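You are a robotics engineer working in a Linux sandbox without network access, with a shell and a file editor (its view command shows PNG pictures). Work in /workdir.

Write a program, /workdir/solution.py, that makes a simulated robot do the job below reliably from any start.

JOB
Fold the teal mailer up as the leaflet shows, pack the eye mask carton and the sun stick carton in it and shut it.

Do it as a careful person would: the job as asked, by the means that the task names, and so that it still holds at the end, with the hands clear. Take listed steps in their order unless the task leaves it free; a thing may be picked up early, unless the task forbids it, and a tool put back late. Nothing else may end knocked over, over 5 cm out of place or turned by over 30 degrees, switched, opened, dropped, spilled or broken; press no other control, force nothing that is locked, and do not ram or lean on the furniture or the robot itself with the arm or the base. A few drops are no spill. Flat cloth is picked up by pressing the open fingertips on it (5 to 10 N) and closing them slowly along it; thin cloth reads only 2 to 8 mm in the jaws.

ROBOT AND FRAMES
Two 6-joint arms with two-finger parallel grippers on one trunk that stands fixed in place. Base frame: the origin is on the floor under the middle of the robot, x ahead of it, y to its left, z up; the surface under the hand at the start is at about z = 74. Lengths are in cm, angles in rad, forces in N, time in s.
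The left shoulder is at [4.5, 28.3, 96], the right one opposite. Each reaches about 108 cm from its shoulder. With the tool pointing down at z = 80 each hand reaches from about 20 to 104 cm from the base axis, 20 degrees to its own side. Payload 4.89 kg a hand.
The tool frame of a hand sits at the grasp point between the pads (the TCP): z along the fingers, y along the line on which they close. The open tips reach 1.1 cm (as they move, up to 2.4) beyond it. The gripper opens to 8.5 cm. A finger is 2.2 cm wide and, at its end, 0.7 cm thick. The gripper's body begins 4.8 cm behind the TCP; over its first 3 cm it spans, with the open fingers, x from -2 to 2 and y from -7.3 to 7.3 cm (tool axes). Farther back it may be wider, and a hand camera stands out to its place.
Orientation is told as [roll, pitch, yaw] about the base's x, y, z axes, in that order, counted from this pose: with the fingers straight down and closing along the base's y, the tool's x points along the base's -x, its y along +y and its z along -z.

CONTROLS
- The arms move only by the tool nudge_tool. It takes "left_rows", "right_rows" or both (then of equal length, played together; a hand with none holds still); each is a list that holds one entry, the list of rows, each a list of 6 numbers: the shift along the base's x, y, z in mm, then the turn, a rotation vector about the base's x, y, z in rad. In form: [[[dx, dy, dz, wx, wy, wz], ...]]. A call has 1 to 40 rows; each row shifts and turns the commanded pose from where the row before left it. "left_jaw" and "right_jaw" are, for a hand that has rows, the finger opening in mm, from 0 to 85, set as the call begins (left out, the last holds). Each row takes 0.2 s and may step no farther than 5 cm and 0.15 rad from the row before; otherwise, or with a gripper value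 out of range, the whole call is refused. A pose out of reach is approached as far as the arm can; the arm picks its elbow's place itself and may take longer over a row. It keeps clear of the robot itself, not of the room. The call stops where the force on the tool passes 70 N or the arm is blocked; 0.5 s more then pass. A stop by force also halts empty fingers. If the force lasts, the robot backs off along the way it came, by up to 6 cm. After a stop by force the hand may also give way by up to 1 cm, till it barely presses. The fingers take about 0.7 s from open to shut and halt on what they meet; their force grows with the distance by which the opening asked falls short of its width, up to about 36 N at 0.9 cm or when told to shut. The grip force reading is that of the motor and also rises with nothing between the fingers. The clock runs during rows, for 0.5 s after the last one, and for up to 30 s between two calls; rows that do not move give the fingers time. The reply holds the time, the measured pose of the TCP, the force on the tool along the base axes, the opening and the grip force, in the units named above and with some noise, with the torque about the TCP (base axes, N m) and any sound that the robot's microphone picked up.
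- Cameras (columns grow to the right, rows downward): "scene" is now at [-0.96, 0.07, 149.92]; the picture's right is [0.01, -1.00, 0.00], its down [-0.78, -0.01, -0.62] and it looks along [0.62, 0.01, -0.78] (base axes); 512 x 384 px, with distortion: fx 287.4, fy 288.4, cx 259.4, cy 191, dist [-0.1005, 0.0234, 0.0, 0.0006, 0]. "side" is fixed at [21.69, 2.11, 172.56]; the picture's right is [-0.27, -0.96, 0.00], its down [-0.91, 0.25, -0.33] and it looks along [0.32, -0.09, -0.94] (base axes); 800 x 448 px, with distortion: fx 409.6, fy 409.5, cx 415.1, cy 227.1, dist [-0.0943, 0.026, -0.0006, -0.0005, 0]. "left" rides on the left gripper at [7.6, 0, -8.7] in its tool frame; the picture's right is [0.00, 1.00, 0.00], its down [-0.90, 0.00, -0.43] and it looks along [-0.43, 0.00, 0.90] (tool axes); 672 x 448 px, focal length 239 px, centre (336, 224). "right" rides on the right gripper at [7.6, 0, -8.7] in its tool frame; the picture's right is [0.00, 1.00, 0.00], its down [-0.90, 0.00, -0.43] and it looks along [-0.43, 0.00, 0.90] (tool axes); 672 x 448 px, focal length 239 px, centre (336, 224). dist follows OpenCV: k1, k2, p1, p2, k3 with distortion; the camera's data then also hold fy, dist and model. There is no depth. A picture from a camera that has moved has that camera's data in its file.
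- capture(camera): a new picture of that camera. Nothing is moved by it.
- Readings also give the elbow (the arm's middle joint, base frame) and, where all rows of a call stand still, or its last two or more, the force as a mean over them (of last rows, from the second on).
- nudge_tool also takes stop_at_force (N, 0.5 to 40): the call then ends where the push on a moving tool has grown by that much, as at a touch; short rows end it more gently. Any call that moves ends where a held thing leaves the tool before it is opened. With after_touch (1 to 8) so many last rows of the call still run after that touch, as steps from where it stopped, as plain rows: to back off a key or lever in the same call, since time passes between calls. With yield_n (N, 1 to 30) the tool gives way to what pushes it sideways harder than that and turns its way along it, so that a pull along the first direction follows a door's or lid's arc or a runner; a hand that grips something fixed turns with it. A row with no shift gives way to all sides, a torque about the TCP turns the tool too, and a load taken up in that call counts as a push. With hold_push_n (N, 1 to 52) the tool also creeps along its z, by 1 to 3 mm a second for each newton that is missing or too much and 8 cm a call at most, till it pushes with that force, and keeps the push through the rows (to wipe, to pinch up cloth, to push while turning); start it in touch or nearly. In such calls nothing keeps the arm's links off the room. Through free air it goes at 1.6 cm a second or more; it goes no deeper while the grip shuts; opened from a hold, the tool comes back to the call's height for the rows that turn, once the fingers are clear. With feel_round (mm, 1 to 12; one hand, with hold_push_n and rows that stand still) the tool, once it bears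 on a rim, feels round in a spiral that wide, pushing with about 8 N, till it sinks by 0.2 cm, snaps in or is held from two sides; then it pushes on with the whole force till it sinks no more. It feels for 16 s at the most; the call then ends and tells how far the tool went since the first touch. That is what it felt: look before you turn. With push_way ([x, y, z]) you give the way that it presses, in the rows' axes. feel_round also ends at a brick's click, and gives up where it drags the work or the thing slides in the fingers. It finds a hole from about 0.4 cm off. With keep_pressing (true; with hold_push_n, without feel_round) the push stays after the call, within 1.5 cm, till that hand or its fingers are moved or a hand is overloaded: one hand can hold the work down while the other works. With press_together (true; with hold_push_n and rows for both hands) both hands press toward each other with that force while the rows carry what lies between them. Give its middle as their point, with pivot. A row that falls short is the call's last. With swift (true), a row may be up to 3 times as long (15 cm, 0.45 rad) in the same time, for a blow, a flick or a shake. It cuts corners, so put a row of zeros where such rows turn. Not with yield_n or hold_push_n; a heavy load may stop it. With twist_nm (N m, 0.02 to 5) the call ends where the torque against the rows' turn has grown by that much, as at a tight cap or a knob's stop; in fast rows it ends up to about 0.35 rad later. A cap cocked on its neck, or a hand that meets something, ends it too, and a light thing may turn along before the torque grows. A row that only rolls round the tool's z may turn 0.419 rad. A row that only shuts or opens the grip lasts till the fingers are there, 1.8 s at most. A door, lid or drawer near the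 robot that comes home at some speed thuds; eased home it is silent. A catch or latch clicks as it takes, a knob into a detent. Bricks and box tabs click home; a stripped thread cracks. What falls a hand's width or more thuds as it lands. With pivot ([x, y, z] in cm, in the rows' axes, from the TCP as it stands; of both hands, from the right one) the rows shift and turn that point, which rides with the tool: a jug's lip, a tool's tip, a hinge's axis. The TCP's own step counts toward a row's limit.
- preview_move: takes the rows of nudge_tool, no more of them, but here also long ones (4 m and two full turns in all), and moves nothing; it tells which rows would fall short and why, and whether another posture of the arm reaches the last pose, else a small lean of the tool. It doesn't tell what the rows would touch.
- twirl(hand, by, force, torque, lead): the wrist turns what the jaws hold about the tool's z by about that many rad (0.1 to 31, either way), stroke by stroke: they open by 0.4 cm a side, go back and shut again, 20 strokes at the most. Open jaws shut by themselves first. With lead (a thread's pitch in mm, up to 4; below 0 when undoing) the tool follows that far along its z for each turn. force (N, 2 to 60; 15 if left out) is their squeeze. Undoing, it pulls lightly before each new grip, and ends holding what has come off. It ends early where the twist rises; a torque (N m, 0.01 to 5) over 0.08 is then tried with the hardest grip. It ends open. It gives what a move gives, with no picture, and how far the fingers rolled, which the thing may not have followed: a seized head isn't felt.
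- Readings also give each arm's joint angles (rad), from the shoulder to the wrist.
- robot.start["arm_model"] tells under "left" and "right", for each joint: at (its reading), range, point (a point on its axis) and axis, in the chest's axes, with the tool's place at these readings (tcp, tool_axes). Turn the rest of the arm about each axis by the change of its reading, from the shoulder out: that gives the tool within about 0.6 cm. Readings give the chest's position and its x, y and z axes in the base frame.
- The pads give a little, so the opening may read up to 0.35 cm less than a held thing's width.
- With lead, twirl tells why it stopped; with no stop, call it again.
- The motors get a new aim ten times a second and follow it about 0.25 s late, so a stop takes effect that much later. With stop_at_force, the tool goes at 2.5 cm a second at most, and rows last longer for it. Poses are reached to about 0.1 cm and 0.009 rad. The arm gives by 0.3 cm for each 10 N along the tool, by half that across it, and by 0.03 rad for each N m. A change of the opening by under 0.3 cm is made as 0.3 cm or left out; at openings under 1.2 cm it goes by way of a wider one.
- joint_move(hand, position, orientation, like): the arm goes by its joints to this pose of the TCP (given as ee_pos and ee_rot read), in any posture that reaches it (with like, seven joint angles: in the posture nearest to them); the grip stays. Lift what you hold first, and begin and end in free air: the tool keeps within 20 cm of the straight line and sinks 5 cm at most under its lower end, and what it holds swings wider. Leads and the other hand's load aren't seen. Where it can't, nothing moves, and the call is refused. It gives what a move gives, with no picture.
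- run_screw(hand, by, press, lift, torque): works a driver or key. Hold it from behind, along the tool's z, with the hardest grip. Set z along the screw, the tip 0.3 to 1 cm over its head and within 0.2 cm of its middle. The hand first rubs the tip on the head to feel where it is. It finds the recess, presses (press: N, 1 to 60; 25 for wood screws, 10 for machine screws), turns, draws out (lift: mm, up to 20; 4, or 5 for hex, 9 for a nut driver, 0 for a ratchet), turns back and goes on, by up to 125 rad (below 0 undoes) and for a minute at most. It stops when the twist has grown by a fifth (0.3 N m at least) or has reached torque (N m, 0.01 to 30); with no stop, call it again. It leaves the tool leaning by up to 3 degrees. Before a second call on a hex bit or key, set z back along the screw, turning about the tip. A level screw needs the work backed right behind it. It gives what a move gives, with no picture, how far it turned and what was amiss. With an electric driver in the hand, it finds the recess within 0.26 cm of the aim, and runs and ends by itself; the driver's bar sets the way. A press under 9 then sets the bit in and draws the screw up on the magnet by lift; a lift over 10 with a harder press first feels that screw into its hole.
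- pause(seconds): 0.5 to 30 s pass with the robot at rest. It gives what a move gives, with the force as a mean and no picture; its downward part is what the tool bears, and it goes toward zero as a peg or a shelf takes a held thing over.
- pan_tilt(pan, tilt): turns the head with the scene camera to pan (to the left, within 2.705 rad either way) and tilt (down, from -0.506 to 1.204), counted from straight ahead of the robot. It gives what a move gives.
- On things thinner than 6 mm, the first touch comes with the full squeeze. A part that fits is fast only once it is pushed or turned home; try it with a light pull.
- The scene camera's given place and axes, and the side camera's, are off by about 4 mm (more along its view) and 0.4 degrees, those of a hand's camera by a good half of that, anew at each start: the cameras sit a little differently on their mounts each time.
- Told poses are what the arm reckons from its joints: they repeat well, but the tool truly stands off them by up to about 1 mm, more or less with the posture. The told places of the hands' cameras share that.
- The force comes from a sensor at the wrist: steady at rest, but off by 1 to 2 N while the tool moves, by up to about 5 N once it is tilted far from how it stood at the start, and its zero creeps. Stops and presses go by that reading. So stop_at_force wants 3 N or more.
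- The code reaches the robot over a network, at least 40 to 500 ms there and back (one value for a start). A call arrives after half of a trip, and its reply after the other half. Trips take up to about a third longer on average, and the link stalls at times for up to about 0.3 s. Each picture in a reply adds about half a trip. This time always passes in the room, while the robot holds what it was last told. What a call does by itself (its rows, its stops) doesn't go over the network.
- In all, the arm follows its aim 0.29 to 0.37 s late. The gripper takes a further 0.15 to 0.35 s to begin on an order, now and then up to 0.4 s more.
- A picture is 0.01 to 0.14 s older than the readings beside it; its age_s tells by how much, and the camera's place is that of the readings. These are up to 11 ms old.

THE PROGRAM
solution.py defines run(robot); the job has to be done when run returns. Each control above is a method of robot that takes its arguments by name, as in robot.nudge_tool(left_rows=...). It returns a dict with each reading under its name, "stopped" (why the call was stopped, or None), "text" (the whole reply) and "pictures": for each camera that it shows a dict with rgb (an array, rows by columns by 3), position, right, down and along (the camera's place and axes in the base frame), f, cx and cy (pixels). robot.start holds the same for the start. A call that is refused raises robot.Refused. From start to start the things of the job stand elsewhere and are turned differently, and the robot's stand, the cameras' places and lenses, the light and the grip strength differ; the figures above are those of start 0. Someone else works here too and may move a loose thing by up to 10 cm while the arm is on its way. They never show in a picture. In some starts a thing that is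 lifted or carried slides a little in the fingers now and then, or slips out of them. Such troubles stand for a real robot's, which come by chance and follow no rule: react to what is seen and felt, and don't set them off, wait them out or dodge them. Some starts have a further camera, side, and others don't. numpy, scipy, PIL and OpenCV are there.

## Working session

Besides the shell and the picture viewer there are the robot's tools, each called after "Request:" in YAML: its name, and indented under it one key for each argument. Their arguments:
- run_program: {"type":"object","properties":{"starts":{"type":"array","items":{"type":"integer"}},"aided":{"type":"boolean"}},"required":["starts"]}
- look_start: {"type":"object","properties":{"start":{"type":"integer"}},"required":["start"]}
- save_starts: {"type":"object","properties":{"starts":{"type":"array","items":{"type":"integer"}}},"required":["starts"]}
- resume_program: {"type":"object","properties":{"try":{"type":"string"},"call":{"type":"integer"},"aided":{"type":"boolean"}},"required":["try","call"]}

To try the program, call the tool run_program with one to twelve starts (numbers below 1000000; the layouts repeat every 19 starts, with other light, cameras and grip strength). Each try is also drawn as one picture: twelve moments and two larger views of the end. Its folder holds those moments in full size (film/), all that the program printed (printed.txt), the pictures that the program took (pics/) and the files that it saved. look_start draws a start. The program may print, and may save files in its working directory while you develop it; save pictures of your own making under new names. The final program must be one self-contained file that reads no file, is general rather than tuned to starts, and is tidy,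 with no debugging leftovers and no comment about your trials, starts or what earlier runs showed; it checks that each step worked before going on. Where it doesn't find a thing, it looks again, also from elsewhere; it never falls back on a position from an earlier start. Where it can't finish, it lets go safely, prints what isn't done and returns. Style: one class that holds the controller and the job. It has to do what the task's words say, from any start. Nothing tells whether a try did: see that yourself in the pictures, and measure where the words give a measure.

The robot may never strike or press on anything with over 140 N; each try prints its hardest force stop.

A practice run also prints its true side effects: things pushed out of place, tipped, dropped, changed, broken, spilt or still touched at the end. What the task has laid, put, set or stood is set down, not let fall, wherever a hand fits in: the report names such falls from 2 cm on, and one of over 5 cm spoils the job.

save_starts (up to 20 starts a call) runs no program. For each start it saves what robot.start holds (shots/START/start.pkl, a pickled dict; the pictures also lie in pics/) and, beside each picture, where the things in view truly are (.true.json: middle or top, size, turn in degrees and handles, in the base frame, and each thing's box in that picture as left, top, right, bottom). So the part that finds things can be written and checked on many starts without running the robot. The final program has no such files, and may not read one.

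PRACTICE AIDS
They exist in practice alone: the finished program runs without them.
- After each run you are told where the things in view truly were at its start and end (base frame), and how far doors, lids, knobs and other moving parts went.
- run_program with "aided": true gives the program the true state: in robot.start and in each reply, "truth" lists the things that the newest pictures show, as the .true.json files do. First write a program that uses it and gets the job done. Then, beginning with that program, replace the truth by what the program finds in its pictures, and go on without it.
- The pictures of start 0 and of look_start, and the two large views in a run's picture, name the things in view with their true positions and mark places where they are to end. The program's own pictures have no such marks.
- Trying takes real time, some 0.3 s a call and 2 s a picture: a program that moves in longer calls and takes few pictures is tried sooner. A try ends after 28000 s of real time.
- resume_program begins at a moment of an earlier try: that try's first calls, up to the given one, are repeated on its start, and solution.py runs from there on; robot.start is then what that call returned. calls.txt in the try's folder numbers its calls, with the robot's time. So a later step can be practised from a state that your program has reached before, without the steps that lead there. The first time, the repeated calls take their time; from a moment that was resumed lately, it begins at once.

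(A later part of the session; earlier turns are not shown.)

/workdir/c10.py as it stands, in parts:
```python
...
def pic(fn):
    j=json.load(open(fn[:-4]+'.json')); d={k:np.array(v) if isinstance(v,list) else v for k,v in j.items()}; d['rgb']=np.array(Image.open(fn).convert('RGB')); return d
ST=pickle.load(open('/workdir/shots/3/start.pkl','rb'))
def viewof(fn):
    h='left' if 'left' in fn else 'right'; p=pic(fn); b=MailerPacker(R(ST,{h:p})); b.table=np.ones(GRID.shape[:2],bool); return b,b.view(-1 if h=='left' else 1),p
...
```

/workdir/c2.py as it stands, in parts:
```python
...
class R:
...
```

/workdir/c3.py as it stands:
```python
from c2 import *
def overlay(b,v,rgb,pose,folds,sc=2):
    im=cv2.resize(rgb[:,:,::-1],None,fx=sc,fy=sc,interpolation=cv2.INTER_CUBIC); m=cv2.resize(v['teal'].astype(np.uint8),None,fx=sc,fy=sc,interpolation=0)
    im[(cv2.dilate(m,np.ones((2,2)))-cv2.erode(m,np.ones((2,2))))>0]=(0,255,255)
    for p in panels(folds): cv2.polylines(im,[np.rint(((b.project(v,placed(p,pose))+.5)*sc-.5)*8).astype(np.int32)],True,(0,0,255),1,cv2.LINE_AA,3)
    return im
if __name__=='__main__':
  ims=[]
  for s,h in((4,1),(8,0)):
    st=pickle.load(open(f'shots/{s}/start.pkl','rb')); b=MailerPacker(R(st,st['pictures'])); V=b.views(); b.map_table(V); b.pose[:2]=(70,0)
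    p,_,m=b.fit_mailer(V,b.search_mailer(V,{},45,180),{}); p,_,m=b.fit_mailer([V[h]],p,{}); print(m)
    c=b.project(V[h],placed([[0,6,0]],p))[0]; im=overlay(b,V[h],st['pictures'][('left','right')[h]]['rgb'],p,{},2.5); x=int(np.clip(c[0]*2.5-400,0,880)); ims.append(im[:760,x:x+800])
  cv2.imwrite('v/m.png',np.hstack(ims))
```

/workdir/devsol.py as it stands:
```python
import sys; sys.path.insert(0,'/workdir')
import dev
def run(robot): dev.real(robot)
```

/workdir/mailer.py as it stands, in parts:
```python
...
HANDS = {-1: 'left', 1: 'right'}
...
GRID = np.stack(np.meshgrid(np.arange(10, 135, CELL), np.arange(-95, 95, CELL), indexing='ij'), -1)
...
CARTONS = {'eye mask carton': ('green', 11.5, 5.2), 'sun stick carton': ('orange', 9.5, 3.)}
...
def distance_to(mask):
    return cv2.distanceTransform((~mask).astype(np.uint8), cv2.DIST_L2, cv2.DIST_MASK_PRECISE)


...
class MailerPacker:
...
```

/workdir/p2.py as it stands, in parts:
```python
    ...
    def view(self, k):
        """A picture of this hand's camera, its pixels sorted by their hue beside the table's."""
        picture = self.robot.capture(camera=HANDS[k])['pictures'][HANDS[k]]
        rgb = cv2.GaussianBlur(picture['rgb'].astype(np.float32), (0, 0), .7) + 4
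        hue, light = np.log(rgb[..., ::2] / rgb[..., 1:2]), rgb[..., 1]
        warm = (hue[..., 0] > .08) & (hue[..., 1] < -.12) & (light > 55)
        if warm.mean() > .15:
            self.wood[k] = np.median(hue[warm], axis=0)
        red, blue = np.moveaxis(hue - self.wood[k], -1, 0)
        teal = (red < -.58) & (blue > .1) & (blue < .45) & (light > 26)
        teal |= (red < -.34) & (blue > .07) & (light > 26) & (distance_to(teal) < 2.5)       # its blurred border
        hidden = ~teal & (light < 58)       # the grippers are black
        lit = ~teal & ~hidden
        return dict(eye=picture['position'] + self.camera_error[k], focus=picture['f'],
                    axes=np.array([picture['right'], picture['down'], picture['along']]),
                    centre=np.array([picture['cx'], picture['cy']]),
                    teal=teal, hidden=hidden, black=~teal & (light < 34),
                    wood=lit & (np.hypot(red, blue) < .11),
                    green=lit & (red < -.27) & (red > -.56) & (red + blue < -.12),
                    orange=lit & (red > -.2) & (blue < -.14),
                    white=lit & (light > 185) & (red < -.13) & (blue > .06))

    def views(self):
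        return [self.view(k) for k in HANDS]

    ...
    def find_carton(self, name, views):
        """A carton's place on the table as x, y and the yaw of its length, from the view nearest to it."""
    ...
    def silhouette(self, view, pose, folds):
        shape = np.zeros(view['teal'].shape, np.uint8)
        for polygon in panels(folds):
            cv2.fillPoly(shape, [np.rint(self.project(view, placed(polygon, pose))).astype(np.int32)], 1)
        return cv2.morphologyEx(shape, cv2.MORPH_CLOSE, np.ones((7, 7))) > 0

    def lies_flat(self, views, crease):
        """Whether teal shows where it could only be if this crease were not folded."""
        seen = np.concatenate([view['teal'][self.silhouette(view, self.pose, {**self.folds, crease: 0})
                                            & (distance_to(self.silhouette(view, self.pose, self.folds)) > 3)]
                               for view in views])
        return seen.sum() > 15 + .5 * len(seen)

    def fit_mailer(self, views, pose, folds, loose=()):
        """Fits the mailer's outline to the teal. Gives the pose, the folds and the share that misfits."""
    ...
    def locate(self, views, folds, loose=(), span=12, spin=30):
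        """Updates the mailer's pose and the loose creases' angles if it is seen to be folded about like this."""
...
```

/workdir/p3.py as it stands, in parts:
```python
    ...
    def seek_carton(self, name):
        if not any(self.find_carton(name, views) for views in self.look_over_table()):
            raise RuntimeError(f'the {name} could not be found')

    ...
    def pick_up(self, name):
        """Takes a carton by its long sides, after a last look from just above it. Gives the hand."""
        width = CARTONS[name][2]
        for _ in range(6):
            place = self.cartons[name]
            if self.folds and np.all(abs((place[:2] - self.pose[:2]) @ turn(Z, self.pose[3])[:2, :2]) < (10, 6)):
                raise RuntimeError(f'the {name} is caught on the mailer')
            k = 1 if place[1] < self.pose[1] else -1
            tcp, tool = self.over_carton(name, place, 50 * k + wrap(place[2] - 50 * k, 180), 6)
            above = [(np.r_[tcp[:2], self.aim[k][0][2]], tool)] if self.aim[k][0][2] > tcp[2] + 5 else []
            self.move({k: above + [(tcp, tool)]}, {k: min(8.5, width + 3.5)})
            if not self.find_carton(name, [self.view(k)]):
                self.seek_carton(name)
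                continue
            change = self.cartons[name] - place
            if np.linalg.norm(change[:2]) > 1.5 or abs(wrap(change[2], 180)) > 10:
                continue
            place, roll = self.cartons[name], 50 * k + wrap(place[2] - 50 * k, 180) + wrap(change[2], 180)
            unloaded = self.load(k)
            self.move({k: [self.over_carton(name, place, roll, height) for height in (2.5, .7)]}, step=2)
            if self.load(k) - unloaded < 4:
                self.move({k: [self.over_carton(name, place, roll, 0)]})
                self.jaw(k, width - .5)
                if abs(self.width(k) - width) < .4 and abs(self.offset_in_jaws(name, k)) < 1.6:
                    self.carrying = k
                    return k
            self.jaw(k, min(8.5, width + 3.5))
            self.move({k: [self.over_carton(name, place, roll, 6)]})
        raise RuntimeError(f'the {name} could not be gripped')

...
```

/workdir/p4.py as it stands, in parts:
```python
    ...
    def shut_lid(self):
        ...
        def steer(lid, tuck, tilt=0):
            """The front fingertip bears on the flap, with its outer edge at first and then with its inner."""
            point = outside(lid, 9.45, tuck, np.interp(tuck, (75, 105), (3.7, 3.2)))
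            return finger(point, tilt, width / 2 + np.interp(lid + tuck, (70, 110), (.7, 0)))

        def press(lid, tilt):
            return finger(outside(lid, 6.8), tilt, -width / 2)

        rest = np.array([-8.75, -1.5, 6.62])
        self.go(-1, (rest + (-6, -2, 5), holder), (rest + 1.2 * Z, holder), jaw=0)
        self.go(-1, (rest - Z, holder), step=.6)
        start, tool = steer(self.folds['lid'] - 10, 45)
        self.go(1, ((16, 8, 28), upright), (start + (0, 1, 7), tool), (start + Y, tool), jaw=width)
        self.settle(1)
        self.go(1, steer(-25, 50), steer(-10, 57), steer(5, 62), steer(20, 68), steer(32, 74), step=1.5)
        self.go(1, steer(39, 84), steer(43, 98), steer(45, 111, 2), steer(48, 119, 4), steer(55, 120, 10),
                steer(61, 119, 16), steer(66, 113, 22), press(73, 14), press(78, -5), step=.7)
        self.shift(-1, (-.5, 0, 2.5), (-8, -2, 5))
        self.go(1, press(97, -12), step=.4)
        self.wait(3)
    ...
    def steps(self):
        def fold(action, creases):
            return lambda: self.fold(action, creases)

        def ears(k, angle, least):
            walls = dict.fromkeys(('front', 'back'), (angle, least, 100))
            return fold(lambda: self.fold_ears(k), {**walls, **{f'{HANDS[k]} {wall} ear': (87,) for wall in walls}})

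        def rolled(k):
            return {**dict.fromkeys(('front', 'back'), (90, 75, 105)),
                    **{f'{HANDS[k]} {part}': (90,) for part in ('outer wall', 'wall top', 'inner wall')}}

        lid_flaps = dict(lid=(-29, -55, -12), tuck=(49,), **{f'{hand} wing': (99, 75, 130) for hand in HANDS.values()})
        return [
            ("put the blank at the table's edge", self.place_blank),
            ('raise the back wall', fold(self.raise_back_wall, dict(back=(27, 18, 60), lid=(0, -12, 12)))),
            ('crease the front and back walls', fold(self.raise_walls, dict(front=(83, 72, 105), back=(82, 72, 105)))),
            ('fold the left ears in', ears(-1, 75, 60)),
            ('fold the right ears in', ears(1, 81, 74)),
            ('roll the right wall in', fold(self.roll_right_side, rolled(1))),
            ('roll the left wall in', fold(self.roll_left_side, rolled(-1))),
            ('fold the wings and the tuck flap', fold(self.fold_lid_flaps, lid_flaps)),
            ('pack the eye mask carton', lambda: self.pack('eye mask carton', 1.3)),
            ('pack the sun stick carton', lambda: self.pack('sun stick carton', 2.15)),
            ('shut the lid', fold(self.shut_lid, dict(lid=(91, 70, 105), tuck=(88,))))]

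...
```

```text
truly, parts that move: teal mailer right inner wall turns from 90 (shut) to 0 (open) degrees: -0 at the start, -0 to 109.2 on the way, 92.9 at the end; teal mailer right wall top turns from 90 (shut) to 0 (open) degrees: -0 at the start, -0 to 98.9 on the way, 86.4 at the end; teal mailer right outer wall turns from 90 (shut) to 0 (open) degrees: -0 at the start, -0 to 90.3 on the way, 89.5 at the end; teal mailer right back ear turns from 90 (shut) to 0 (open) degrees: 0 at the start, -7.9 to 146.1 on the way, 89.4 at the end; teal mailer left front ear turns from 90 (shut) to 0 (open) degrees: -0 at the start, -6.8 to 149.2 on the way, 89.4 at the end; teal mailer right front ear turns from 90 (shut) to 0 (open) degrees: -0 at the start, -6.8 to 147.6 on the way, 89.4 at the end; teal mailer right lid wing turns from 90 (shut) to 0 (open) degrees: 0 at the start, 0 to 164.3 on the way, 97.4 at the end; teal mailer front wall turns from 90 (shut) to 0 (open) degrees: 0 at the start, 0 to 138.1 on the way, 89.1 at the end
The mailer is folded, packed and shut.

start 113: the program ran to its end; ended at 527 s after 257 calls; force stops 0; side effects: none; picture: runs/048_start113/film.png
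truly, at the start (base frame, cm): teal mailer middle [62.7, -9.4, 74.1], turned -131.0 degrees; eye mask carton middle [61.3, 14.1, 74.9], turned -65.0 degrees; teal mailer inside top [63.0, -9.6, 74.3], turned -131.0 degrees; sun stick carton middle [64.2, -38.2, 74.9], turned -22.0 degrees; teal mailer left front ear middle [64.3, 4.1, 74.1], turned to -0.0 degrees (shut 90.0, open 0.0); teal mailer right inner wall middle [50.2, -23.4, 74.1], turned to -0.0 degrees (shut 90.0, open 0.0); teal mailer front wall middle [56.8, -4.2, 74.1], turned to 0.0 degrees (shut 90.0, open 0.0); teal mailer right wall top middle [52.3, -21.0, 74.1], turned to -0.0 degrees (shut 90.0, open 0.0); teal mailer right back ear middle [61.1, -22.8, 74.1], turned to 0.0 degrees (shut 90.0, open 0.0); teal mailer left outer wall middle [70.8, -0.2, 74.1], turned to -0.0 degrees (shut 90.0, open 0.0); teal mailer left wall top middle [73.0, 2.3, 74.1], turned to -0.0 degrees (shut 90.0, open 0.0); teal mailer right outer wall middle [54.5, -18.6, 74.1], turned to -0.0 degrees (shut 90.0, open 0.0); teal mailer right lid wing middle [67.4, -27.4, 74.1], turned to 0.0 degrees (shut 90.0, open 0.0); teal mailer left inner wall middle [75.1, 4.7, 74.1], turned to -0.0 degrees (shut 90.0, open 0.0); teal mailer right front ear middle [49.5, -12.6, 74.1], turned to -0.0 degrees (shut 90.0, open 0.0); teal mailer left back ear middle [75.8, -6.1, 74.1], turned to 0.0 degrees (shut 90.0, open 0.0)
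truly, at the end (base frame, cm): teal mailer middle [57.9, 0.1, 74.1], turned -90.0 degrees; eye mask carton middle [54.8, 16.6, 74.9], turned -89.0 degrees; teal mailer inside top [58.3, 0.1, 74.3], turned -90.0 degrees; sun stick carton middle [64.2, -38.2, 74.9], turned -22.0 degrees; teal mailer left lid wing middle [63.4, 8.1, 85.2], turned to 96.2 degrees (shut 90.0, open 0.0); teal mailer right lid wing middle [63.4, -7.8, 85.2], turned to 96.0 degrees (shut 90.0, open 0.0); teal mailer tuck flap middle [66.7, 0.2, 90.8], turned to 48.9 degrees (shut 90.0, open 0.0); teal mailer left wall top middle [57.9, 9.1, 80.1], turned to 87.7 degrees (shut 90.0, open 0.0); teal mailer right wall top middle [58.0, -8.9, 80.1], turned to 86.9 degrees (shut 90.0, open 0.0); teal mailer left outer wall middle [57.9, 9.5, 77.1], turned to 89.5 degrees (shut 90.0, open 0.0); teal mailer right outer wall middle [58.0, -9.2, 77.1], turned to 89.5 degrees (shut 90.0, open 0.0); teal mailer left inner wall middle [57.9, 8.8, 77.2], turned to 91.6 degrees (shut 90.0, open 0.0); teal mailer left back ear middle [60.7, 9.1, 77.0], turned to 89.4 degrees (shut 90.0, open 0.0); teal mailer right inner wall middle [58.0, -8.5, 77.2], turned to 92.4 degrees (shut 90.0, open 0.0); teal mailer left front ear middle [55.1, 9.1, 77.0], turned to 89.4 degrees (shut 90.0, open 0.0); teal mailer right back ear middle [60.8, -8.9, 77.0], turned to 89.4 degrees (shut 90.0, open 0.0)
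truly, parts that move: teal mailer left front ear turns from 90 (shut) to 0 (open) degrees: -0 at the start, -8.6 to 147.6 on the way, 89.4 at the end; teal mailer right inner wall turns from 90 (shut) to 0 (open) degrees: -0 at the start, -0 to 107.1 on the way, 92.4 at the end; teal mailer front wall turns from 90 (shut) to 0 (open) degrees: 0 at the start, 0 to 139 on the way, 89.6 at the end; teal mailer right wall top turns from 90 (shut) to 0 (open) degrees: -0 at the start, -0 to 96.5 on the way, 86.9 at the end; teal mailer right back ear turns from 90 (shut) to 0 (open) degrees: 0 at the start, -7.7 to 147.7 on the way, 89.4 at the end; teal mailer left outer wall turns from 90 (shut) to 0 (open) degrees: -0 at the start, -0.1 to 90.2 on the way, 89.5 at the end; teal mailer left wall top turns from 90 (shut) to 0 (open) degrees: -0 at the start, -0.8 to 98.9 on the way, 87.7 at the end; teal mailer right outer wall turns from 90 (shut) to 0 (open) degrees: -0 at the start, -0 to 90.3 on the way, 89.5 at the end
Stopped: the eye mask carton could not be gripped. Not done: pack the eye mask carton; pack the sun stick carton; shut the lid
```

```bash
cd /workdir; ls runs/048_start113 runs/048_start113/pics | head -120; tail -62 runs/048_start113/calls.txt | cut -c1-200
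```

```text
runs/048_start113:
calls.txt
film
film.png
pics
printed.txt
solution.py

runs/048_start113/pics:
000_left.json
000_left.png
000_right.json
000_right.png
000_scene.json
000_scene.png
000_side.json
000_side.png
003_left.json
003_left.png
004_right.json
004_right.png
007_left.json
007_left.png
011_left.json
011_left.png
018_left.json
018_left.png
020_left.json
020_left.png
021_right.json
021_right.png
032_left.json
032_left.png
033_right.json
033_right.png
036_left.json
036_left.png
037_right.json
037_right.png
047_left.json
047_left.png
048_right.json
048_right.png
064_left.json
064_left.png
065_right.json
065_right.png
089_left.json
089_left.png
090_right.json
090_right.png
109_left.json
109_left.png
110_right.json
110_right.png
132_left.json
132_left.png
133_right.json
133_right.png
168_left.json
168_left.png
169_right.json
169_right.png
200_left.json
200_left.png
201_right.json
201_right.png
240_left.json
240_left.png
241_right.json
241_right.png
243_left.json
243_left.png
248_left.json
248_left.png
252_left.json
252_left.png
253_right.json
253_right.png
256_left.json
256_left.png
257_right.json
257_right.png
260_left.json
260_left.png
263_left.json
263_left.png
264_right.json
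264_right.png
266_left.json
266_left.png
269_left.json
269_left.png
270_right.json
270_right.png
272_left.json
272_left.png
276_left.json
276_left.png
277_right.json
277_right.png
279_left.json
279_left.png
282_left.json
282_left.png
283_right.json
283_right.png
285_left.json
285_left.png
288_left.json
288_left.png
289_right.json
289_right.png
292_left.json
292_left.png
295_left.json
295_left.png
296_right.json
296_right.png
196 422.4 s nudge_tool
197 424.6 s nudge_tool
198 427.5 s nudge_tool
199 429.9 s nudge_tool
200 431.6 s nudge_tool
201 434.0 s nudge_tool
202 435.1 s pause
203 435.2 s capture
204 435.4 s capture
205 438.3 s nudge_tool
206 438.4 s capture
207 439.9 s nudge_tool
208 440.8 s nudge_tool
209 443.2 s nudge_tool
210 443.3 s capture
211 448.9 s nudge_tool
212 452.6 s nudge_tool
213 453.8 s pause
214 453.9 s capture
215 454.1 s capture
216 456.9 s nudge_tool
217 458.1 s pause
218 458.2 s capture
219 458.4 s capture
220 463.4 s nudge_tool
221 463.5 s capture
222 467.4 s nudge_tool
223 468.4 s pause
224 468.6 s capture
225 468.8 s capture
226 473.8 s nudge_tool
227 473.9 s capture
228 478.6 s nudge_tool
229 479.8 s pause
230 479.9 s capture
231 480.1 s capture
232 485.1 s nudge_tool
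233 485.2 s capture
234 489.0 s nudge_tool
235 490.1 s pause
236 490.2 s capture
237 490.5 s capture
238 495.5 s nudge_tool
239 495.6 s capture
240 499.6 s nudge_tool
241 500.7 s pause
242 500.8 s capture
243 501.1 s capture
244 506.2 s nudge_tool
245 506.3 s capture
246 510.1 s nudge_tool
247 511.2 s pause
248 511.4 s capture
249 511.6 s capture
250 516.6 s nudge_tool
251 516.7 s capture
252 520.5 s nudge_tool
253 521.6 s pause
254 521.7 s capture
255 521.9 s capture
256 524.4 s nudge_tool
257 526.7 s nudge_tool
```

```bash
cd /workdir; grep -n -i "stop\|force" runs/048_start109/calls.txt | cut -c1-200 | head; ls runs/048_start109/pics | tr '\n' ' '
```

```text
000_left.json 000_left.png 000_right.json 000_right.png 000_scene.json 000_scene.png 000_side.json 000_side.png 003_left.json 003_left.png 004_right.json 004_right.png 007_right.json 007_right.png 011_right.json 011_right.png 018_right.json 018_right.png 021_left.json 021_left.png 022_right.json 022_right.png 033_left.json 033_left.png 034_right.json 034_right.png 050_left.json 050_left.png 051_right.json 051_right.png 075_left.json 075_left.png 076_right.json 076_right.png 096_left.json 096_left.png 097_right.json 097_right.png 121_left.json 121_left.png 122_right.json 122_right.png 157_left.json 157_left.png 158_right.json 158_right.png 189_left.json 189_left.png 190_right.json 190_right.png 229_left.json 229_left.png 230_right.json 230_right.png 233_left.json 233_left.png 237_left.json 237_left.png 239_left.json 239_left.png 245_left.json 245_left.png 246_right.json 246_right.png 249_right.json 249_right.png 253_right.json 253_right.png 255_right.json 255_right.png 261_left.json 261_left.png 262_right.json 262_right.png 281_left.json 281_left.png 282_right.json 282_right.png 292_left.json 292_left.png 293_right.json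 293_right.png 
```

```bash
cd /workdir; python - <<'E'
import cv2,numpy as np
d='runs/048_start113/pics/'
ims=[cv2.imread(d+n+'.png') for n in ('252_left','256_left','260_left','266_left')]
cv2.imwrite('v/m.png',np.vstack([np.hstack(ims[:2]),np.hstack(ims[2:])]))
E
sed -n '228,$p' runs/048_start109/calls.txt | tr '\n' ';'
```

```text
228 492.3 s nudge_tool;229 493.9 s nudge_tool;230 495.9 s nudge_tool;231 499.5 s pause;232 501.3 s nudge_tool;233 503.3 s nudge_tool;234 505.1 s nudge_tool;235 509.7 s pause;236 511.7 s nudge_tool;237 515.3 s nudge_tool;238 516.4 s pause;239 516.5 s capture;240 516.8 s capture;241 519.4 s nudge_tool;242 521.0 s nudge_tool;243 526.0 s nudge_tool;244 528.2 s nudge_tool;245 531.0 s nudge_tool;246 533.2 s nudge_tool;247 538.3 s nudge_tool;248 539.4 s pause;249 539.6 s capture;250 539.8 s capture;
```

View /workdir/v/m.png

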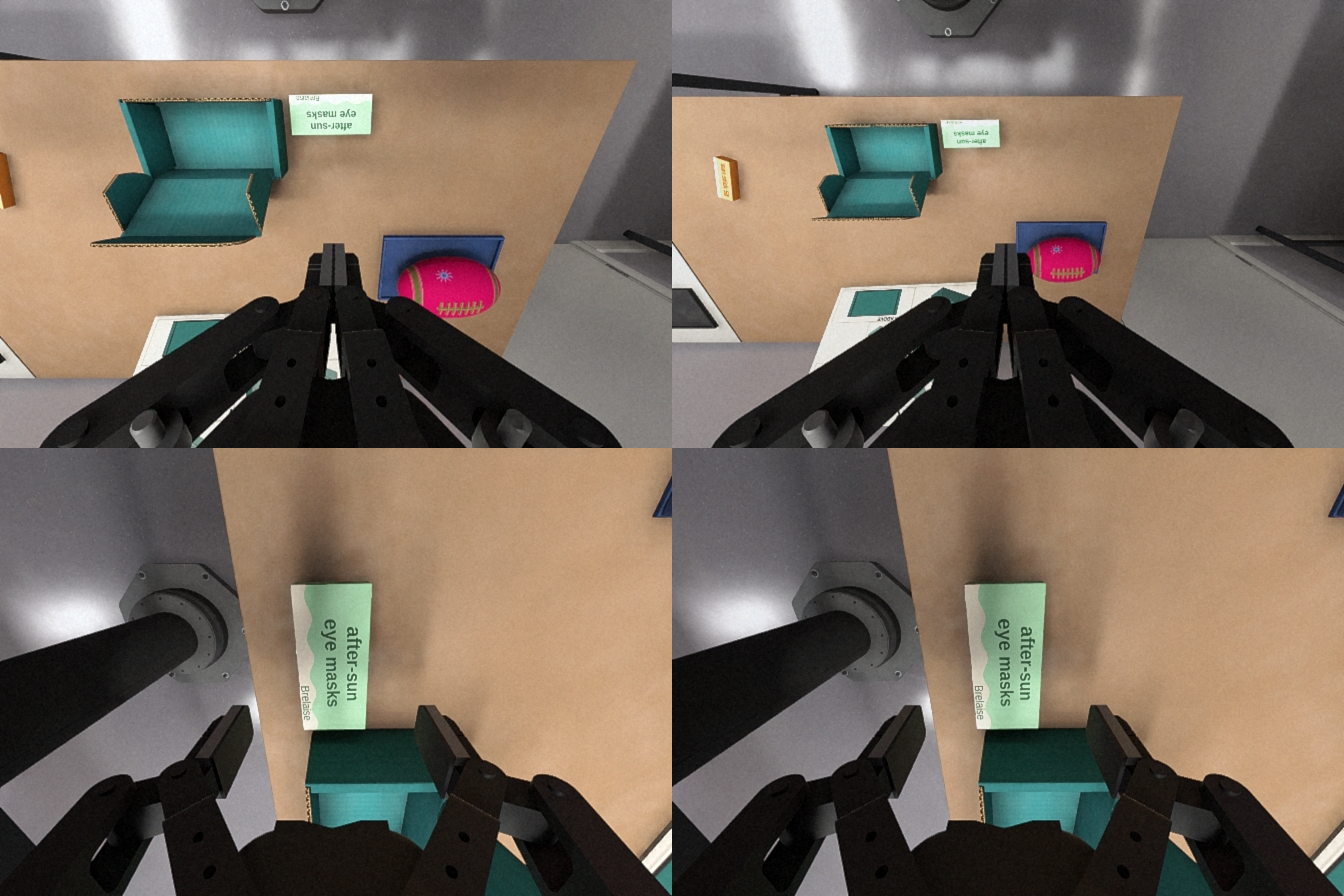

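```bash
cd /workdir; cat runs/048_start113/pics/260_left.json | tr -d '\n ' | cut -c1-500; echo; cat c10.py | head -40
```

```text
{"position":[54.91,23.87,91.49],"right":[1.0,-0.0024,0.0024],"down":[-0.0032,-0.9033,0.4291],"along":[0.0011,-0.4291,-0.9033],"f":238.7,"cx":336.0,"cy":224.0,"age_s":0.025}

from c2 import *
import json,sys
from PIL import Image
def pic(fn):
    j=json.load(open(fn[:-4]+'.json')); d={k:np.array(v) if isinstance(v,list) else v for k,v in j.items()}; d['rgb']=np.array(Image.open(fn).convert('RGB')); return d
ST=pickle.load(open('/workdir/shots/3/start.pkl','rb'))
def viewof(fn):
    h='left' if 'left' in fn else 'right'; p=pic(fn); b=MailerPacker(R(ST,{h:p})); b.table=np.ones(GRID.shape[:2],bool); return b,b.view(-1 if h=='left' else 1),p
if __name__=='__main__':
  ims=[]
  for fn in sys.argv[1:]:
    b,v,p=viewof(fn); im=p['rgb'][:,:,::-1].copy(); m=im*0+128
    for k,c in(('wood',(80,120,160)),('green',(0,255,0)),('white',(255,255,255)),('orange',(0,128,255)),('teal',(160,160,0)),('hidden',(0,0,0))): m[v[k]]=c
    print(fn,[b.find_carton(n,[v]) for n in CARTONS],b.cartons); ims.append(np.hstack([im,m]))
  cv2.imwrite('/workdir/v/m.png',np.vstack(ims))
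```

```bash
cd /workdir; python - <<'E'
import cv2,numpy as np
d='runs/048_start109/pics/'
ims=[cv2.imread(d+n+'.png') for n in ('261_left','262_right','281_left','282_right')]
cv2.imwrite('v/a.png',np.vstack([np.hstack(ims[:2]),np.hstack(ims[2:])]))
E
sed -n '205,229p' runs/048_start109/calls.txt | tr '\n' ';'
```

```text
205 447.5 s pause;206 447.6 s capture;207 447.9 s capture;208 450.8 s nudge_tool;209 450.9 s capture;210 452.4 s nudge_tool;211 453.3 s nudge_tool;212 455.5 s nudge_tool;213 455.7 s capture;214 462.1 s nudge_tool;215 462.3 s capture;216 464.7 s nudge_tool;217 466.7 s nudge_tool;218 469.0 s nudge_tool;219 472.7 s nudge_tool;220 473.9 s pause;221 474.0 s capture;222 474.2 s capture;223 476.9 s nudge_tool;224 478.4 s nudge_tool;225 483.2 s nudge_tool;226 484.3 s pause;227 487.9 s nudge_tool;228 492.3 s nudge_tool;229 493.9 s nudge_tool;
```

View /workdir/v/a.png

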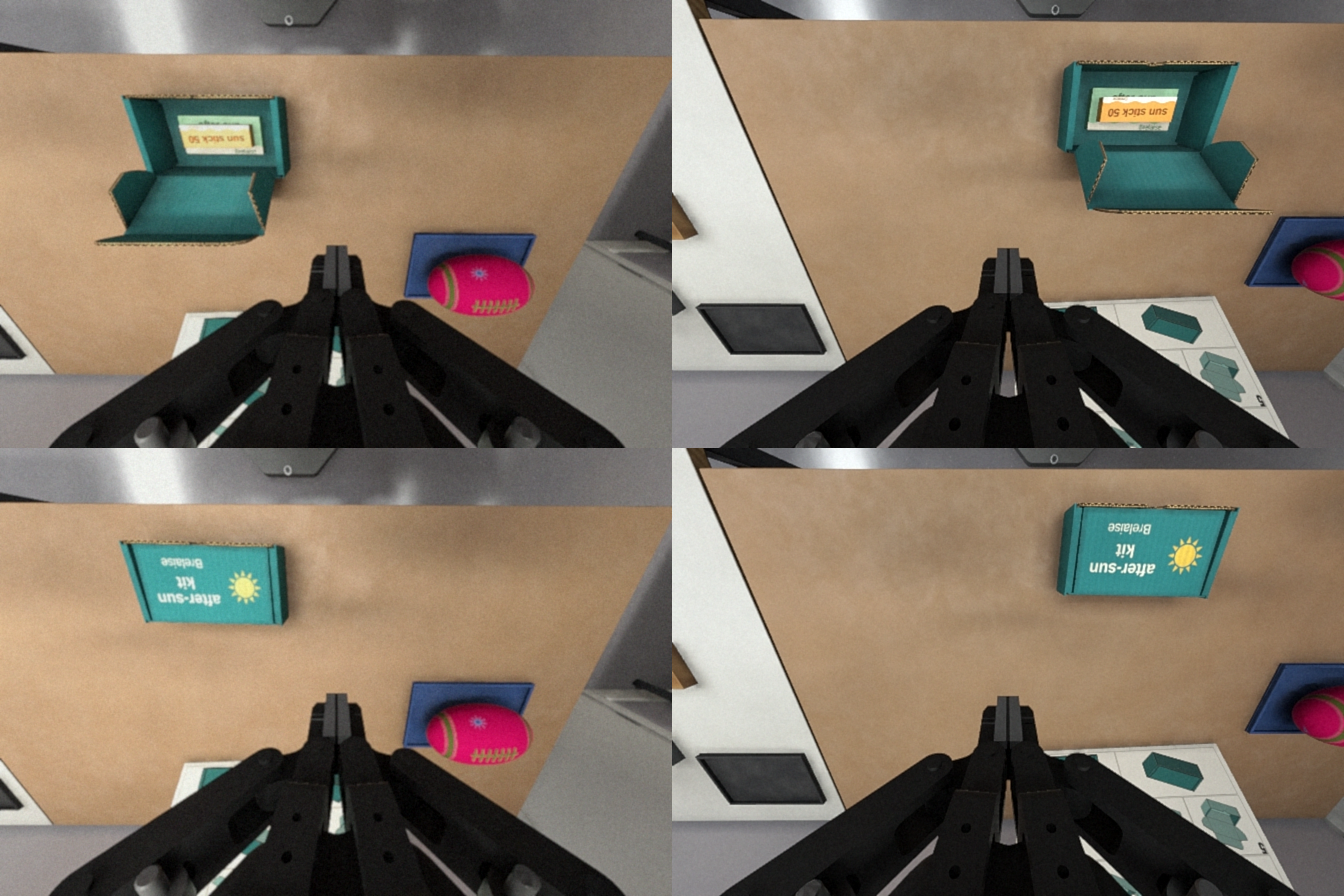

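```bash
cd /workdir; cat c2.py | head -30; cat > c21.py <<'E'
# offline replay helpers for unaided pictures
from c10 import *
np.set_printoptions(precision=2,suppress=True,linewidth=200)
def pair(d,a,b):
    P={'left':pic(f'{d}/pics/{a:03d}_left.png'),'right':pic(f'{d}/pics/{b:03d}_right.png')}
    m=MailerPacker(R(ST,P)); m.table=np.ones(GRID.shape[:2],bool); return m,m.views(),P
def boxed():
    f={n:90 for n in('front','back')}
    for h in('left','right'): f.update({f'{h} {p}':90 for p in('outer wall','wall top','inner wall')}); f.update({f'{h} front ear':87,f'{h} back ear':87,f'{h} wing':99})
    return f
E
cat > c22.py <<'E'
from c21 import *
m,v,P=pair('runs/048_start109',281,282); m.pose=np.array([53,0,74,-90.])
f={**boxed(),'lid':91,'tuck':88}
print(m.fit_mailer(v,m.pose,f,['lid'])[::2]); print(m.locate(v,f,['lid']),m.pose,m.folds['lid'],m.lies_flat(v,'tuck'))
for view in v:
    s=view['teal'][m.silhouette(view,m.pose,{**m.folds,'tuck':0})&(distance_to(m.silhouette(view,m.pose,m.folds))>3)]; print(s.sum(),len(s))
E
python c22.py; python c10.py runs/048_start113/pics/260_left.png
```

```text
import pickle,time,sys,json
from mailer import *; from c1 import truth,E
np.set_printoptions(precision=2,suppress=True,linewidth=200)
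class R:
    def __init__(s,st,pics): s.start=st; s.pics=pics
    def capture(s,camera): return {'pictures':s.pics}
def tyaw(T):
    a,b=(T.get('teal mailer %s inner wall'%h) for h in('left','right'))
    return math.degrees(math.atan2(b['centre'][1]-a['centre'][1],b['centre'][0]-a['centre'][0])) if a and b else T['teal mailer']['yaw']
if __name__=='__main__':
  ims=[]
  for s,fn in [(3,'026_start3'),(9,'026_start9'),(16,'026_start16')]+[(s,None) for s in range(19)]:
    T=truth(s); st=pickle.load(open(f'shots/{s}/start.pkl','rb')); pics=pickle.load(open(f'runs/{fn}/survey.pkl','rb')) if fn else st['pictures']
    b=MailerPacker(R(st,pics)); t=time.time(); V=b.views(); ok=b.map_table(V); b.pose[:2]=(70,0)
    p=b.search_mailer(V,{},45,180); tr=np.r_[T['teal mailer']['centre'][:2],74,tyaw(T)]
    p2,_,m=b.fit_mailer(V,p,{}); e=lambda p:np.r_[(p-tr)[:2],wrap((p-tr)[3])]
    o='%2d %d edge %5.2f %5.2f err %s mis %.2f'%(s,ok,b.edge[0]-E[s],math.degrees(b.edge[1]),e(p2),m)
    for v in V: o+=' %s'%e(b.fit_mailer([v],p2,{})[0])
    for n in CARTONS: o+=' %s '%n[0]+(str(np.r_[b.cartons[n][:2]-T[n]['centre'][:2],wrap(b.cartons[n][2]-T[n]['yaw'],180)].round(1)) if b.find_carton(n,V) else 'NONE')
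    print(o,'%.1fs'%(time.time()-t))
    if fn: ims.append(np.hstack([np.dstack([b.table*90,b.clutter*200,b.clutter*0]).astype(np.uint8)[::-1,::-1]]+[cv2.resize(np.dstack([v['teal']*255+v['white']*255,v['teal']*255+v['green']*255+v['wood']*90+v['white']*255+v['orange']*140,v['wood']*140+v['orange']*255+v['white']*255+v['hidden']*50]).clip(0,255).astype(np.uint8),(375,250)) for v in V]))
  cv2.imwrite('v/m.png',np.vstack(ims))
(array([ 52.95,  -0.01,  74.  , -91.52]), np.float64(0.0))
True [ 52.95  -0.01  74.   -91.52] 90.99999999842423 False
0 5865
0 7254
runs/048_start113/pics/260_left.png [False, False] {}
```

View /workdir/v/m.png

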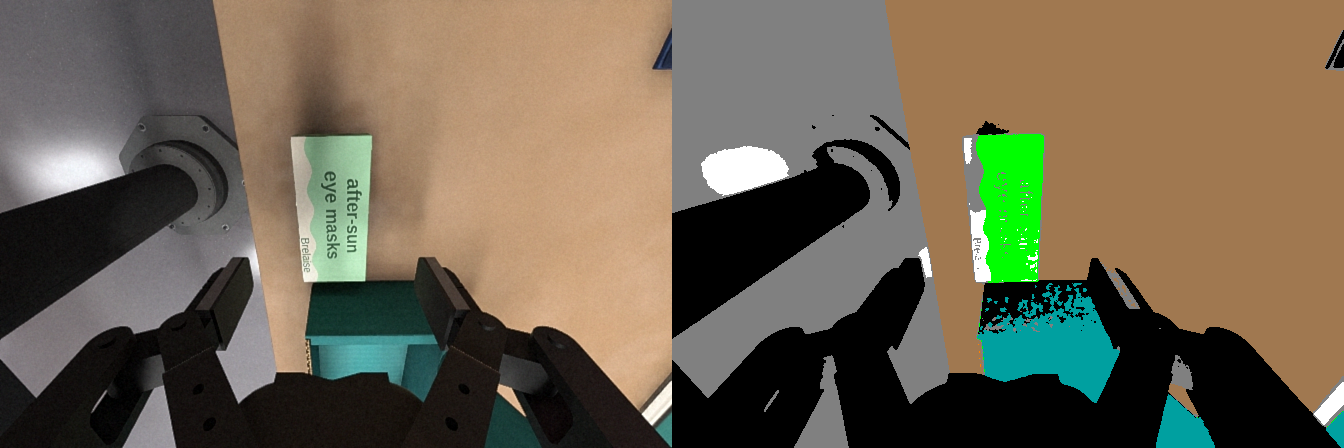

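```bash
cd /workdir; cat > c22.py <<'E'
from c21 import *
d='runs/048_start109'
m,v,P=pair(d,189,190); m.pose=np.array([53,0,74,-90.])
f={k:x for k,x in boxed().items() if 'wing' not in k}
print(m.locate(v,f,['front','back']),m.pose,m.folds['front'],m.folds['back'])
def nxt(a,add,loose):
    m.robot.pics={'left':pic(f'{d}/pics/{a:03d}_left.png'),'right':pic(f'{d}/pics/{a+1:03d}_right.png')}; v=m.views()
    print(a,m.locate(v,{**m.folds,**add},loose),m.pose,{k:round(m.folds[k],1) for k in loose},m.lies_flat(v,'tuck'),m.fit_mailer(v,m.pose,m.folds)[2])
    for view in v:
        s=view['teal'][m.silhouette(view,m.pose,{**m.folds,'tuck':0})&(distance_to(m.silhouette(view,m.pose,m.folds))>3)]; print('   ',s.sum(),len(s))
nxt(229,{'lid':-29,'tuck':49,'left wing':99,'right wing':99},['lid','left wing','right wing'])
nxt(245,{},['lid']); nxt(261,{},['lid']); nxt(281,{'lid':91,'tuck':88},['lid']); nxt(292,{'lid':91,'tuck':88},['lid'])
E
python c22.py; grep -h "lid=.*/9[0-9]" runs/04[147]_*/log.txt | sed 's/.*mis/mis/' | awk '{print $2,$NF}' | tr '\n' ';'
```

```text
True [ 52.69   0.12  74.   -89.58] 92.20493595742313 90.07321186058749
229 True [ 52.76  -0.06  74.   -90.14] {'lid': np.float64(-29.9), 'left wing': np.float64(103.4), 'right wing': np.float64(105.4)} False 0.04702970297029703
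    0 4428
    0 5561
245 True [ 53.17  -0.13  74.   -89.38] {'lid': np.float64(-30.3)} False 0.05
    0 4214
    0 5307
261 True [ 53.16  -0.16  74.   -89.81] {'lid': np.float64(-31.1)} False 0.050397877984084884
    0 4209
    0 5376
281 True [ 53.05  -0.02  74.   -91.32] {'lid': np.float64(84.4)} False 0.0
    0 6357
    0 8255
292 True [ 53.08   0.26  74.   -91.47] {'lid': np.float64(91.0)} False 0.0
    0 5934
    0 7913
0.03 Rw=103/99;0.00 lid=91/92;0.04 Rw=106/99;0.00 lid=87/92;0.06 Rw=101/97;0.00 lid=87/92;0.04 Rw=105/98;0.00 lid=87/92;0.05 Rw=101/97;0.00 lid=91/92;0.04 Rw=104/98;0.00 lid=91/92;0.05 Rw=102/98;0.00 lid=91/92;0.08 Rw=101/97;0.05 Rw=101/97;0.00 lid=88/92;0.05 Rw=106/99;0.00 lid=89/92;0.05 Rw=103/97;0.00 lid=91/92;0.02 Rw=98/97;0.00 lid=91/92;0.05 Rw=104/99;0.00 lid=91/92;0.07 Rw=102/97;0.00 lid=88/92;0.04 Rw=102/97;0.00 lid=88/92;0.04 Rw=101/97;0.00 lid=91/92;0.05 Rw=106/97;0.04 Rw=103/99;0.00 lid=87/92;0.06 Rw=103/97;0.00 lid=91/92;0.04 Rw=106/99;0.00 lid=87/92;0.05 Rw=105/98;0.00 lid=87/92;0.06 Rw=101/97;0.00 lid=88/92;0.04 Rw=106/98;0.00 lid=87/92;0.04 Rw=101/96;0.00 lid=91/92;0.05 Rw=101/97;0.00 lid=91/92;0.04 Rw=102/98;0.00 lid=91/92;0.05 Rw=104/97;0.00 lid=88/92;0.04 Rw=100/97;0.00 lid=91/92;0.06 Rw=105/97;0.00 lid=87/92;0.04 Rw=100/97;0.00 lid=88/92;0.05 Rw=103/97;0.00 lid=88/92;0.04 Rw=106/99;0.00 lid=88/92;0.04 Rw=103/97;0.00 lid=88/92;
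```

```bash
cd /workdir; cat > c22.py <<'E'
from c21 import *
d='runs/048_start109'
m,v,P=pair(d,47+3,48+3)
rng=np.random.default_rng(0)
f={**boxed(),'front':92.2,'back':90.1,'left wing':103.4,'right wing':105.4,'lid':91,'tuck':88}
m.robot.pics={'left':pic(f'{d}/pics/281_left.png'),'right':pic(f'{d}/pics/282_right.png')}
for i in range(14):
    m.camera_error={k:np.r_[rng.normal(size=2)*.25,0] for k in HANDS}; m.pose=np.array([53.16,-.16,74,-89.8])+rng.normal(size=4)*(.1,.1,.02,.5)
    v=m.views(); ok=m.locate(v,f,['lid']); print(m.camera_error[-1],m.camera_error[1],ok,m.pose,round(m.folds['lid'],1),m.lies_flat(v,'tuck'))
E
python c22.py; cat c15.py; cat looks.py; grep -H "shut the lid" -B3 runs/0[23]*/log.txt runs/04[0-4]*/log.txt | grep "lid=" | grep -v "/92\|/-2" | cut -c1-150
```

```text
[ 0.03 -0.03  0.  ] [0.16 0.03 0.  ] True [ 52.84   0.01  74.03 -90.65] 87.5 False
[-0.18 -0.32  0.  ] [-0.16  0.01  0.  ] True [ 52.89  -0.23  73.98 -91.19] 84.0 False
[-0.14 -0.08  0.  ] [0.1  0.26 0.  ] True [ 53.17   0.01  73.99 -91.19] 81.7 False
[0.23 0.02 0.  ] [-0.19 -0.23  0.  ] True [ 52.89  -0.23  73.98 -91.34] 88.3 False
[-0.04  0.14  0.  ] [0.05 0.09 0.  ] True [ 52.67   0.1   74.02 -91.13] 88.5 False
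[-0.31  0.38  0.  ] [0.34 0.2  0.  ] True [ 52.87   0.2   74.03 -87.65] 130.1 False
[0.45 0.33 0.  ] [ 0.09 -0.3   0.  ] True [ 53.13  -0.29  73.97 -91.38] 88.0 False
[0.11 0.17 0.  ] [-0.3  -0.17  0.  ] True [ 52.77  -0.2   74.03 -91.35] 88.2 False
[ 0.08 -0.06  0.  ] [0.4  0.33 0.  ] True [ 53.49   0.09  74.   -91.23] 80.6 False
[ 0.25 -0.15  0.  ] [ 0.46 -0.33  0.  ] True [ 53.53  -0.34  74.   -91.27] 81.9 False
[ 0.05 -0.16  0.  ] [-0.09 -0.27  0.  ] True [ 52.84  -0.26  74.01 -90.89] 87.6 False
[-0.19  0.42  0.  ] [-0.07  0.39  0.  ] True [ 53.     0.37  74.   -91.26] 82.2 False
[ 0.04 -0.15  0.  ] [-0.34 -0.35  0.  ] True [ 52.71  -0.36  74.   -91.34] 88.1 False
[ 0.22 -0.32  0.  ] [-0.18  0.16  0.  ] True [ 52.89  -0.11  73.99 -91.34] 88.3 False
# checks of fold() on saved looks: python c15.py STEP look.pkl...
from c3 import *
import sys,glob
def load(fn):
    d=pickle.load(open(fn,'rb')); b=MailerPacker(R(pickle.load(open('/workdir/shots/3/start.pkl','rb')),dict(d['pics']))); b.camera_error=d['err']; b.wood=d['wood']; V=b.views()
    st=pickle.load(open(os.path.dirname(fn)+'/state0.pkl','rb'))[0]; b.table=st['table']; b.pose=d['before']; return d,b,V
def flat(b,views,crease):
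    seen = np.concatenate([view['teal'][b.silhouette(view, b.pose, {**b.folds, crease: 0})& (distance_to(b.silhouette(view, b.pose, b.folds)) > 3)] for view in views])
    return '%s %d/%d'%(crease,seen.sum(),len(seen))
import os
if __name__=='__main__':
  for fn in sys.argv[2:]:
    d,b,V=load(fn); A=d['truth'][1]
    if sys.argv[1]=='9': f={**d['asked'],'lid':91,'tuck':88}; L=['lid']; C=['tuck','lid']
    if sys.argv[1]=='6': f={**d['asked'],'lid':-29,'tuck':49}; L=['lid','left wing','right wing']; C=['tuck']
    if sys.argv[1]=='5': f=d['asked']; L=['front','back']; C=[h+' '+n for h in('left','right') for n in('outer wall','wall top','inner wall')]
    fit=b.fit_mailer(V,b.pose,f,L); ok=b.locate(V,f,L)
    print(fn,ok,'%.2f'%fit[2],(b.pose-d['truth'][0])[[0,1,3]].round(2),' '.join('%s=%.0f/%.0f'%(k,b.folds.get(k,0),A[k]) for k in L+['tuck'] if k in b.folds),*[flat(b,V,c) for c in C if b.folds])
# usage: looks.py STEP rundirs... -> the last look file of that step
import sys,re
for r in sys.argv[2:]:
    n=0
    for l in open(r+'/log.txt'):
        n+=' locate ' in l; 
        if ' locate ' in l: last=l
        if '] == %s '%sys.argv[1] in l and last.split()[0]==l.split()[0]: print(r+'/look%02d.pkl'%n)
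runs/029_start9/log.txt-[216 t543] locate 1 mis 0.00 (69.6 -0.3 73.96 -79.6) err 0.18 -0.13 0.4 B=92/91 F=-176/91 LFe=97/89 LBe=185/89 RFe=96/89 RBe=8
runs/034_start24/log.txt-[215 t498] locate 1 mis 0.00 (63.6 -0.4 73.94 -87.6) err 0.09 -0.11 0.4 lid=54/53 tuck=37/42
runs/034_start24/log.txt-[234 t544] locate 0 mis 0.39 (63.6 -0.4 73.94 -87.6) err -1.11 0.09 0.4 lid=54/53 tuck=37/42
runs/034_start24/log.txt-[234 t544] locate 1 mis 0.00 (64.7 -0.6 73.94 -87.6) err 0.05 -0.13 0.4 lid=55/53 tuck=38/42
runs/034_start27/log.txt-[237 t567] locate 1 mis 0.00 (54.7 -0.7 74.02 -88.5) err 0.12 -0.14 0.5 lid=54/53 tuck=35/42
runs/034_start27/log.txt-[256 t616] locate 0 mis 0.43 (54.7 -0.7 74.02 -88.5) err -0.98 0.16 0.5 lid=54/53 tuck=35/42
runs/034_start27/log.txt-[256 t616] locate 1 mis 0.00 (55.8 -1.1 74.02 -89.2) err 0.09 -0.17 -0.2 lid=55/53 tuck=36/42
runs/034_start31/log.txt-[216 t510] locate 1 mis 0.00 (63.8 -0.3 73.98 -88.5) err 0.14 -0.00 -0.5 lid=54/53 tuck=401/44
runs/034_start31/log.txt-[235 t558] locate 0 mis 0.39 (63.8 -0.3 73.98 -88.5) err -1.46 0.50 0.5 lid=54/53 tuck=401/44
runs/034_start31/log.txt-[235 t558] locate 1 mis 0.00 (65.4 -0.7 73.98 -88.9) err 0.07 0.10 0.1 lid=54/53 tuck=401/44
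runs/038_start24/log.txt-[226 t508] locate 1 mis 0.00 (63.4 -0.3 73.95 -87.4) err 0.14 -0.04 -0.4 lid=54/53 tuck=37/42
runs/038_start24/log.txt-[242 t553] locate 1 mis 0.00 (64.9 -0.5 73.95 -87.0) err 0.10 -0.04 -0.0 lid=54/53 tuck=39/42
runs/038_start27/log.txt-[251 t590] locate 1 mis 0.10 (54.3 -0.2 74.00 -87.4) err 0.12 -0.05 -0.4 lid=71/53 tuck=-21/42
runs/038_start27/log.txt-[267 t638] locate 0 mis 0.37 (54.3 -0.2 74.00 -87.4) err -1.08 0.35 -0.4 lid=71/53 tuck=-21/42
runs/038_start27/log.txt-[267 t638] locate 1 mis 0.00 (55.5 -0.4 74.00 -87.6) err 0.15 0.06 -0.6 lid=55/53 tuck=33/42
runs/038_start31/log.txt-[228 t528] locate 1 mis 0.00 (63.9 -0.3 73.96 -87.8) err 0.13 0.11 0.2 lid=55/53 tuck=39/44
runs/038_start31/log.txt-[244 t571] locate 0 mis 0.34 (63.9 -0.3 73.96 -87.8) err -1.37 0.31 0.2 lid=55/53 tuck=39/44
runs/038_start31/log.txt-[244 t571] locate 1 mis 0.00 (65.4 -0.5 73.96 -87.8) err 0.06 0.07 0.2 lid=55/53 tuck=41/44
runs/041_start30/log.txt-[231 t555] locate 1 mis 0.01 (48.6 -0.5 73.98 -90.5) err 0.53 -0.24 -0.5 lid=84/72
```

```bash
cd /workdir; cat > ed.py <<'E'
def rep(fn,pairs):
    s=open(fn).read()
    for a,b in pairs:
        assert s.count(a)==1,(fn,a,s.count(a))
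        s=s.replace(a,b)
    open(fn,'w').write(s)
E
python - <<'E'
from ed import rep
rep('p2.py',[("black=~teal & (light < 34),","black=(light < 34) & (red > -.58),")])
rep('p3.py',[("""        width = CARTONS[name][2]
        for _ in range(6):""","""        width, confirmed = CARTONS[name][2], False
        for _ in range(6):"""),
("""            if not self.find_carton(name, [self.view(k)]):
                self.seek_carton(name)
                continue
""","""            if not self.find_carton(name, [self.view(k)]) and not confirmed:
                self.seek_carton(name)
                confirmed = math.dist(self.cartons[name][:2], place[:2]) < 1.5
                continue
            confirmed = False
""")])
rep('p4.py',[("dict(lid=(91, 70, 105), tuck=(88,))","dict(lid=(91, 70, 180), tuck=(88,))"),
("steer(self.folds['lid'] - 10, 45)","steer(min(self.folds['lid'], 60) - 10, 45)")])
E
sh mk.sh; python c10.py runs/048_start113/pics/{260,266,272,243}_left.png; python - <<'E'
from c21 import *
import glob
# the new black mask must still cover the grippers
for fn in sorted(glob.glob('runs/048_start1*/pics/003_left.png')):
    b,v,p=viewof(fn); rgb=cv2.GaussianBlur(p['rgb'].astype(np.float32),(0,0),.7)+4; old=~v['teal']&(rgb[...,1]<34)
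    print(fn[5:17],old.sum(),v['black'].sum(),(distance_to(v['black'])[old]>2).sum())
E
```

```text
runs/048_start113/pics/260_left.png [True, False] {'eye mask carton': array([54.68, 16.45, 90.53])}
runs/048_start113/pics/266_left.png [True, False] {'eye mask carton': array([54.68, 16.47, 90.47])}
runs/048_start113/pics/272_left.png [True, False] {'eye mask carton': array([54.67, 16.46, 90.82])}
runs/048_start113/pics/243_left.png [True, False] {'eye mask carton': array([65.04, 30.43,  0.3 ])}
048_start102 49007 49010 0
048_start103 52960 52962 0
048_start104 51972 51986 0
048_start105 52974 52971 0
048_start106 46121 46121 0
048_start107 53492 53495 0
048_start108 42440 42440 0
048_start109 53181 53187 0
048_start110 52824 52844 0
048_start111 49434 49453 0
048_start112 51721 51734 0
048_start113 56618 56640 0
```

```bash
cd /workdir; cp devsol.py solution.py; mkdir -p old/049; cp p?.py mailer.py old/049/
```

```text
(no output)
```

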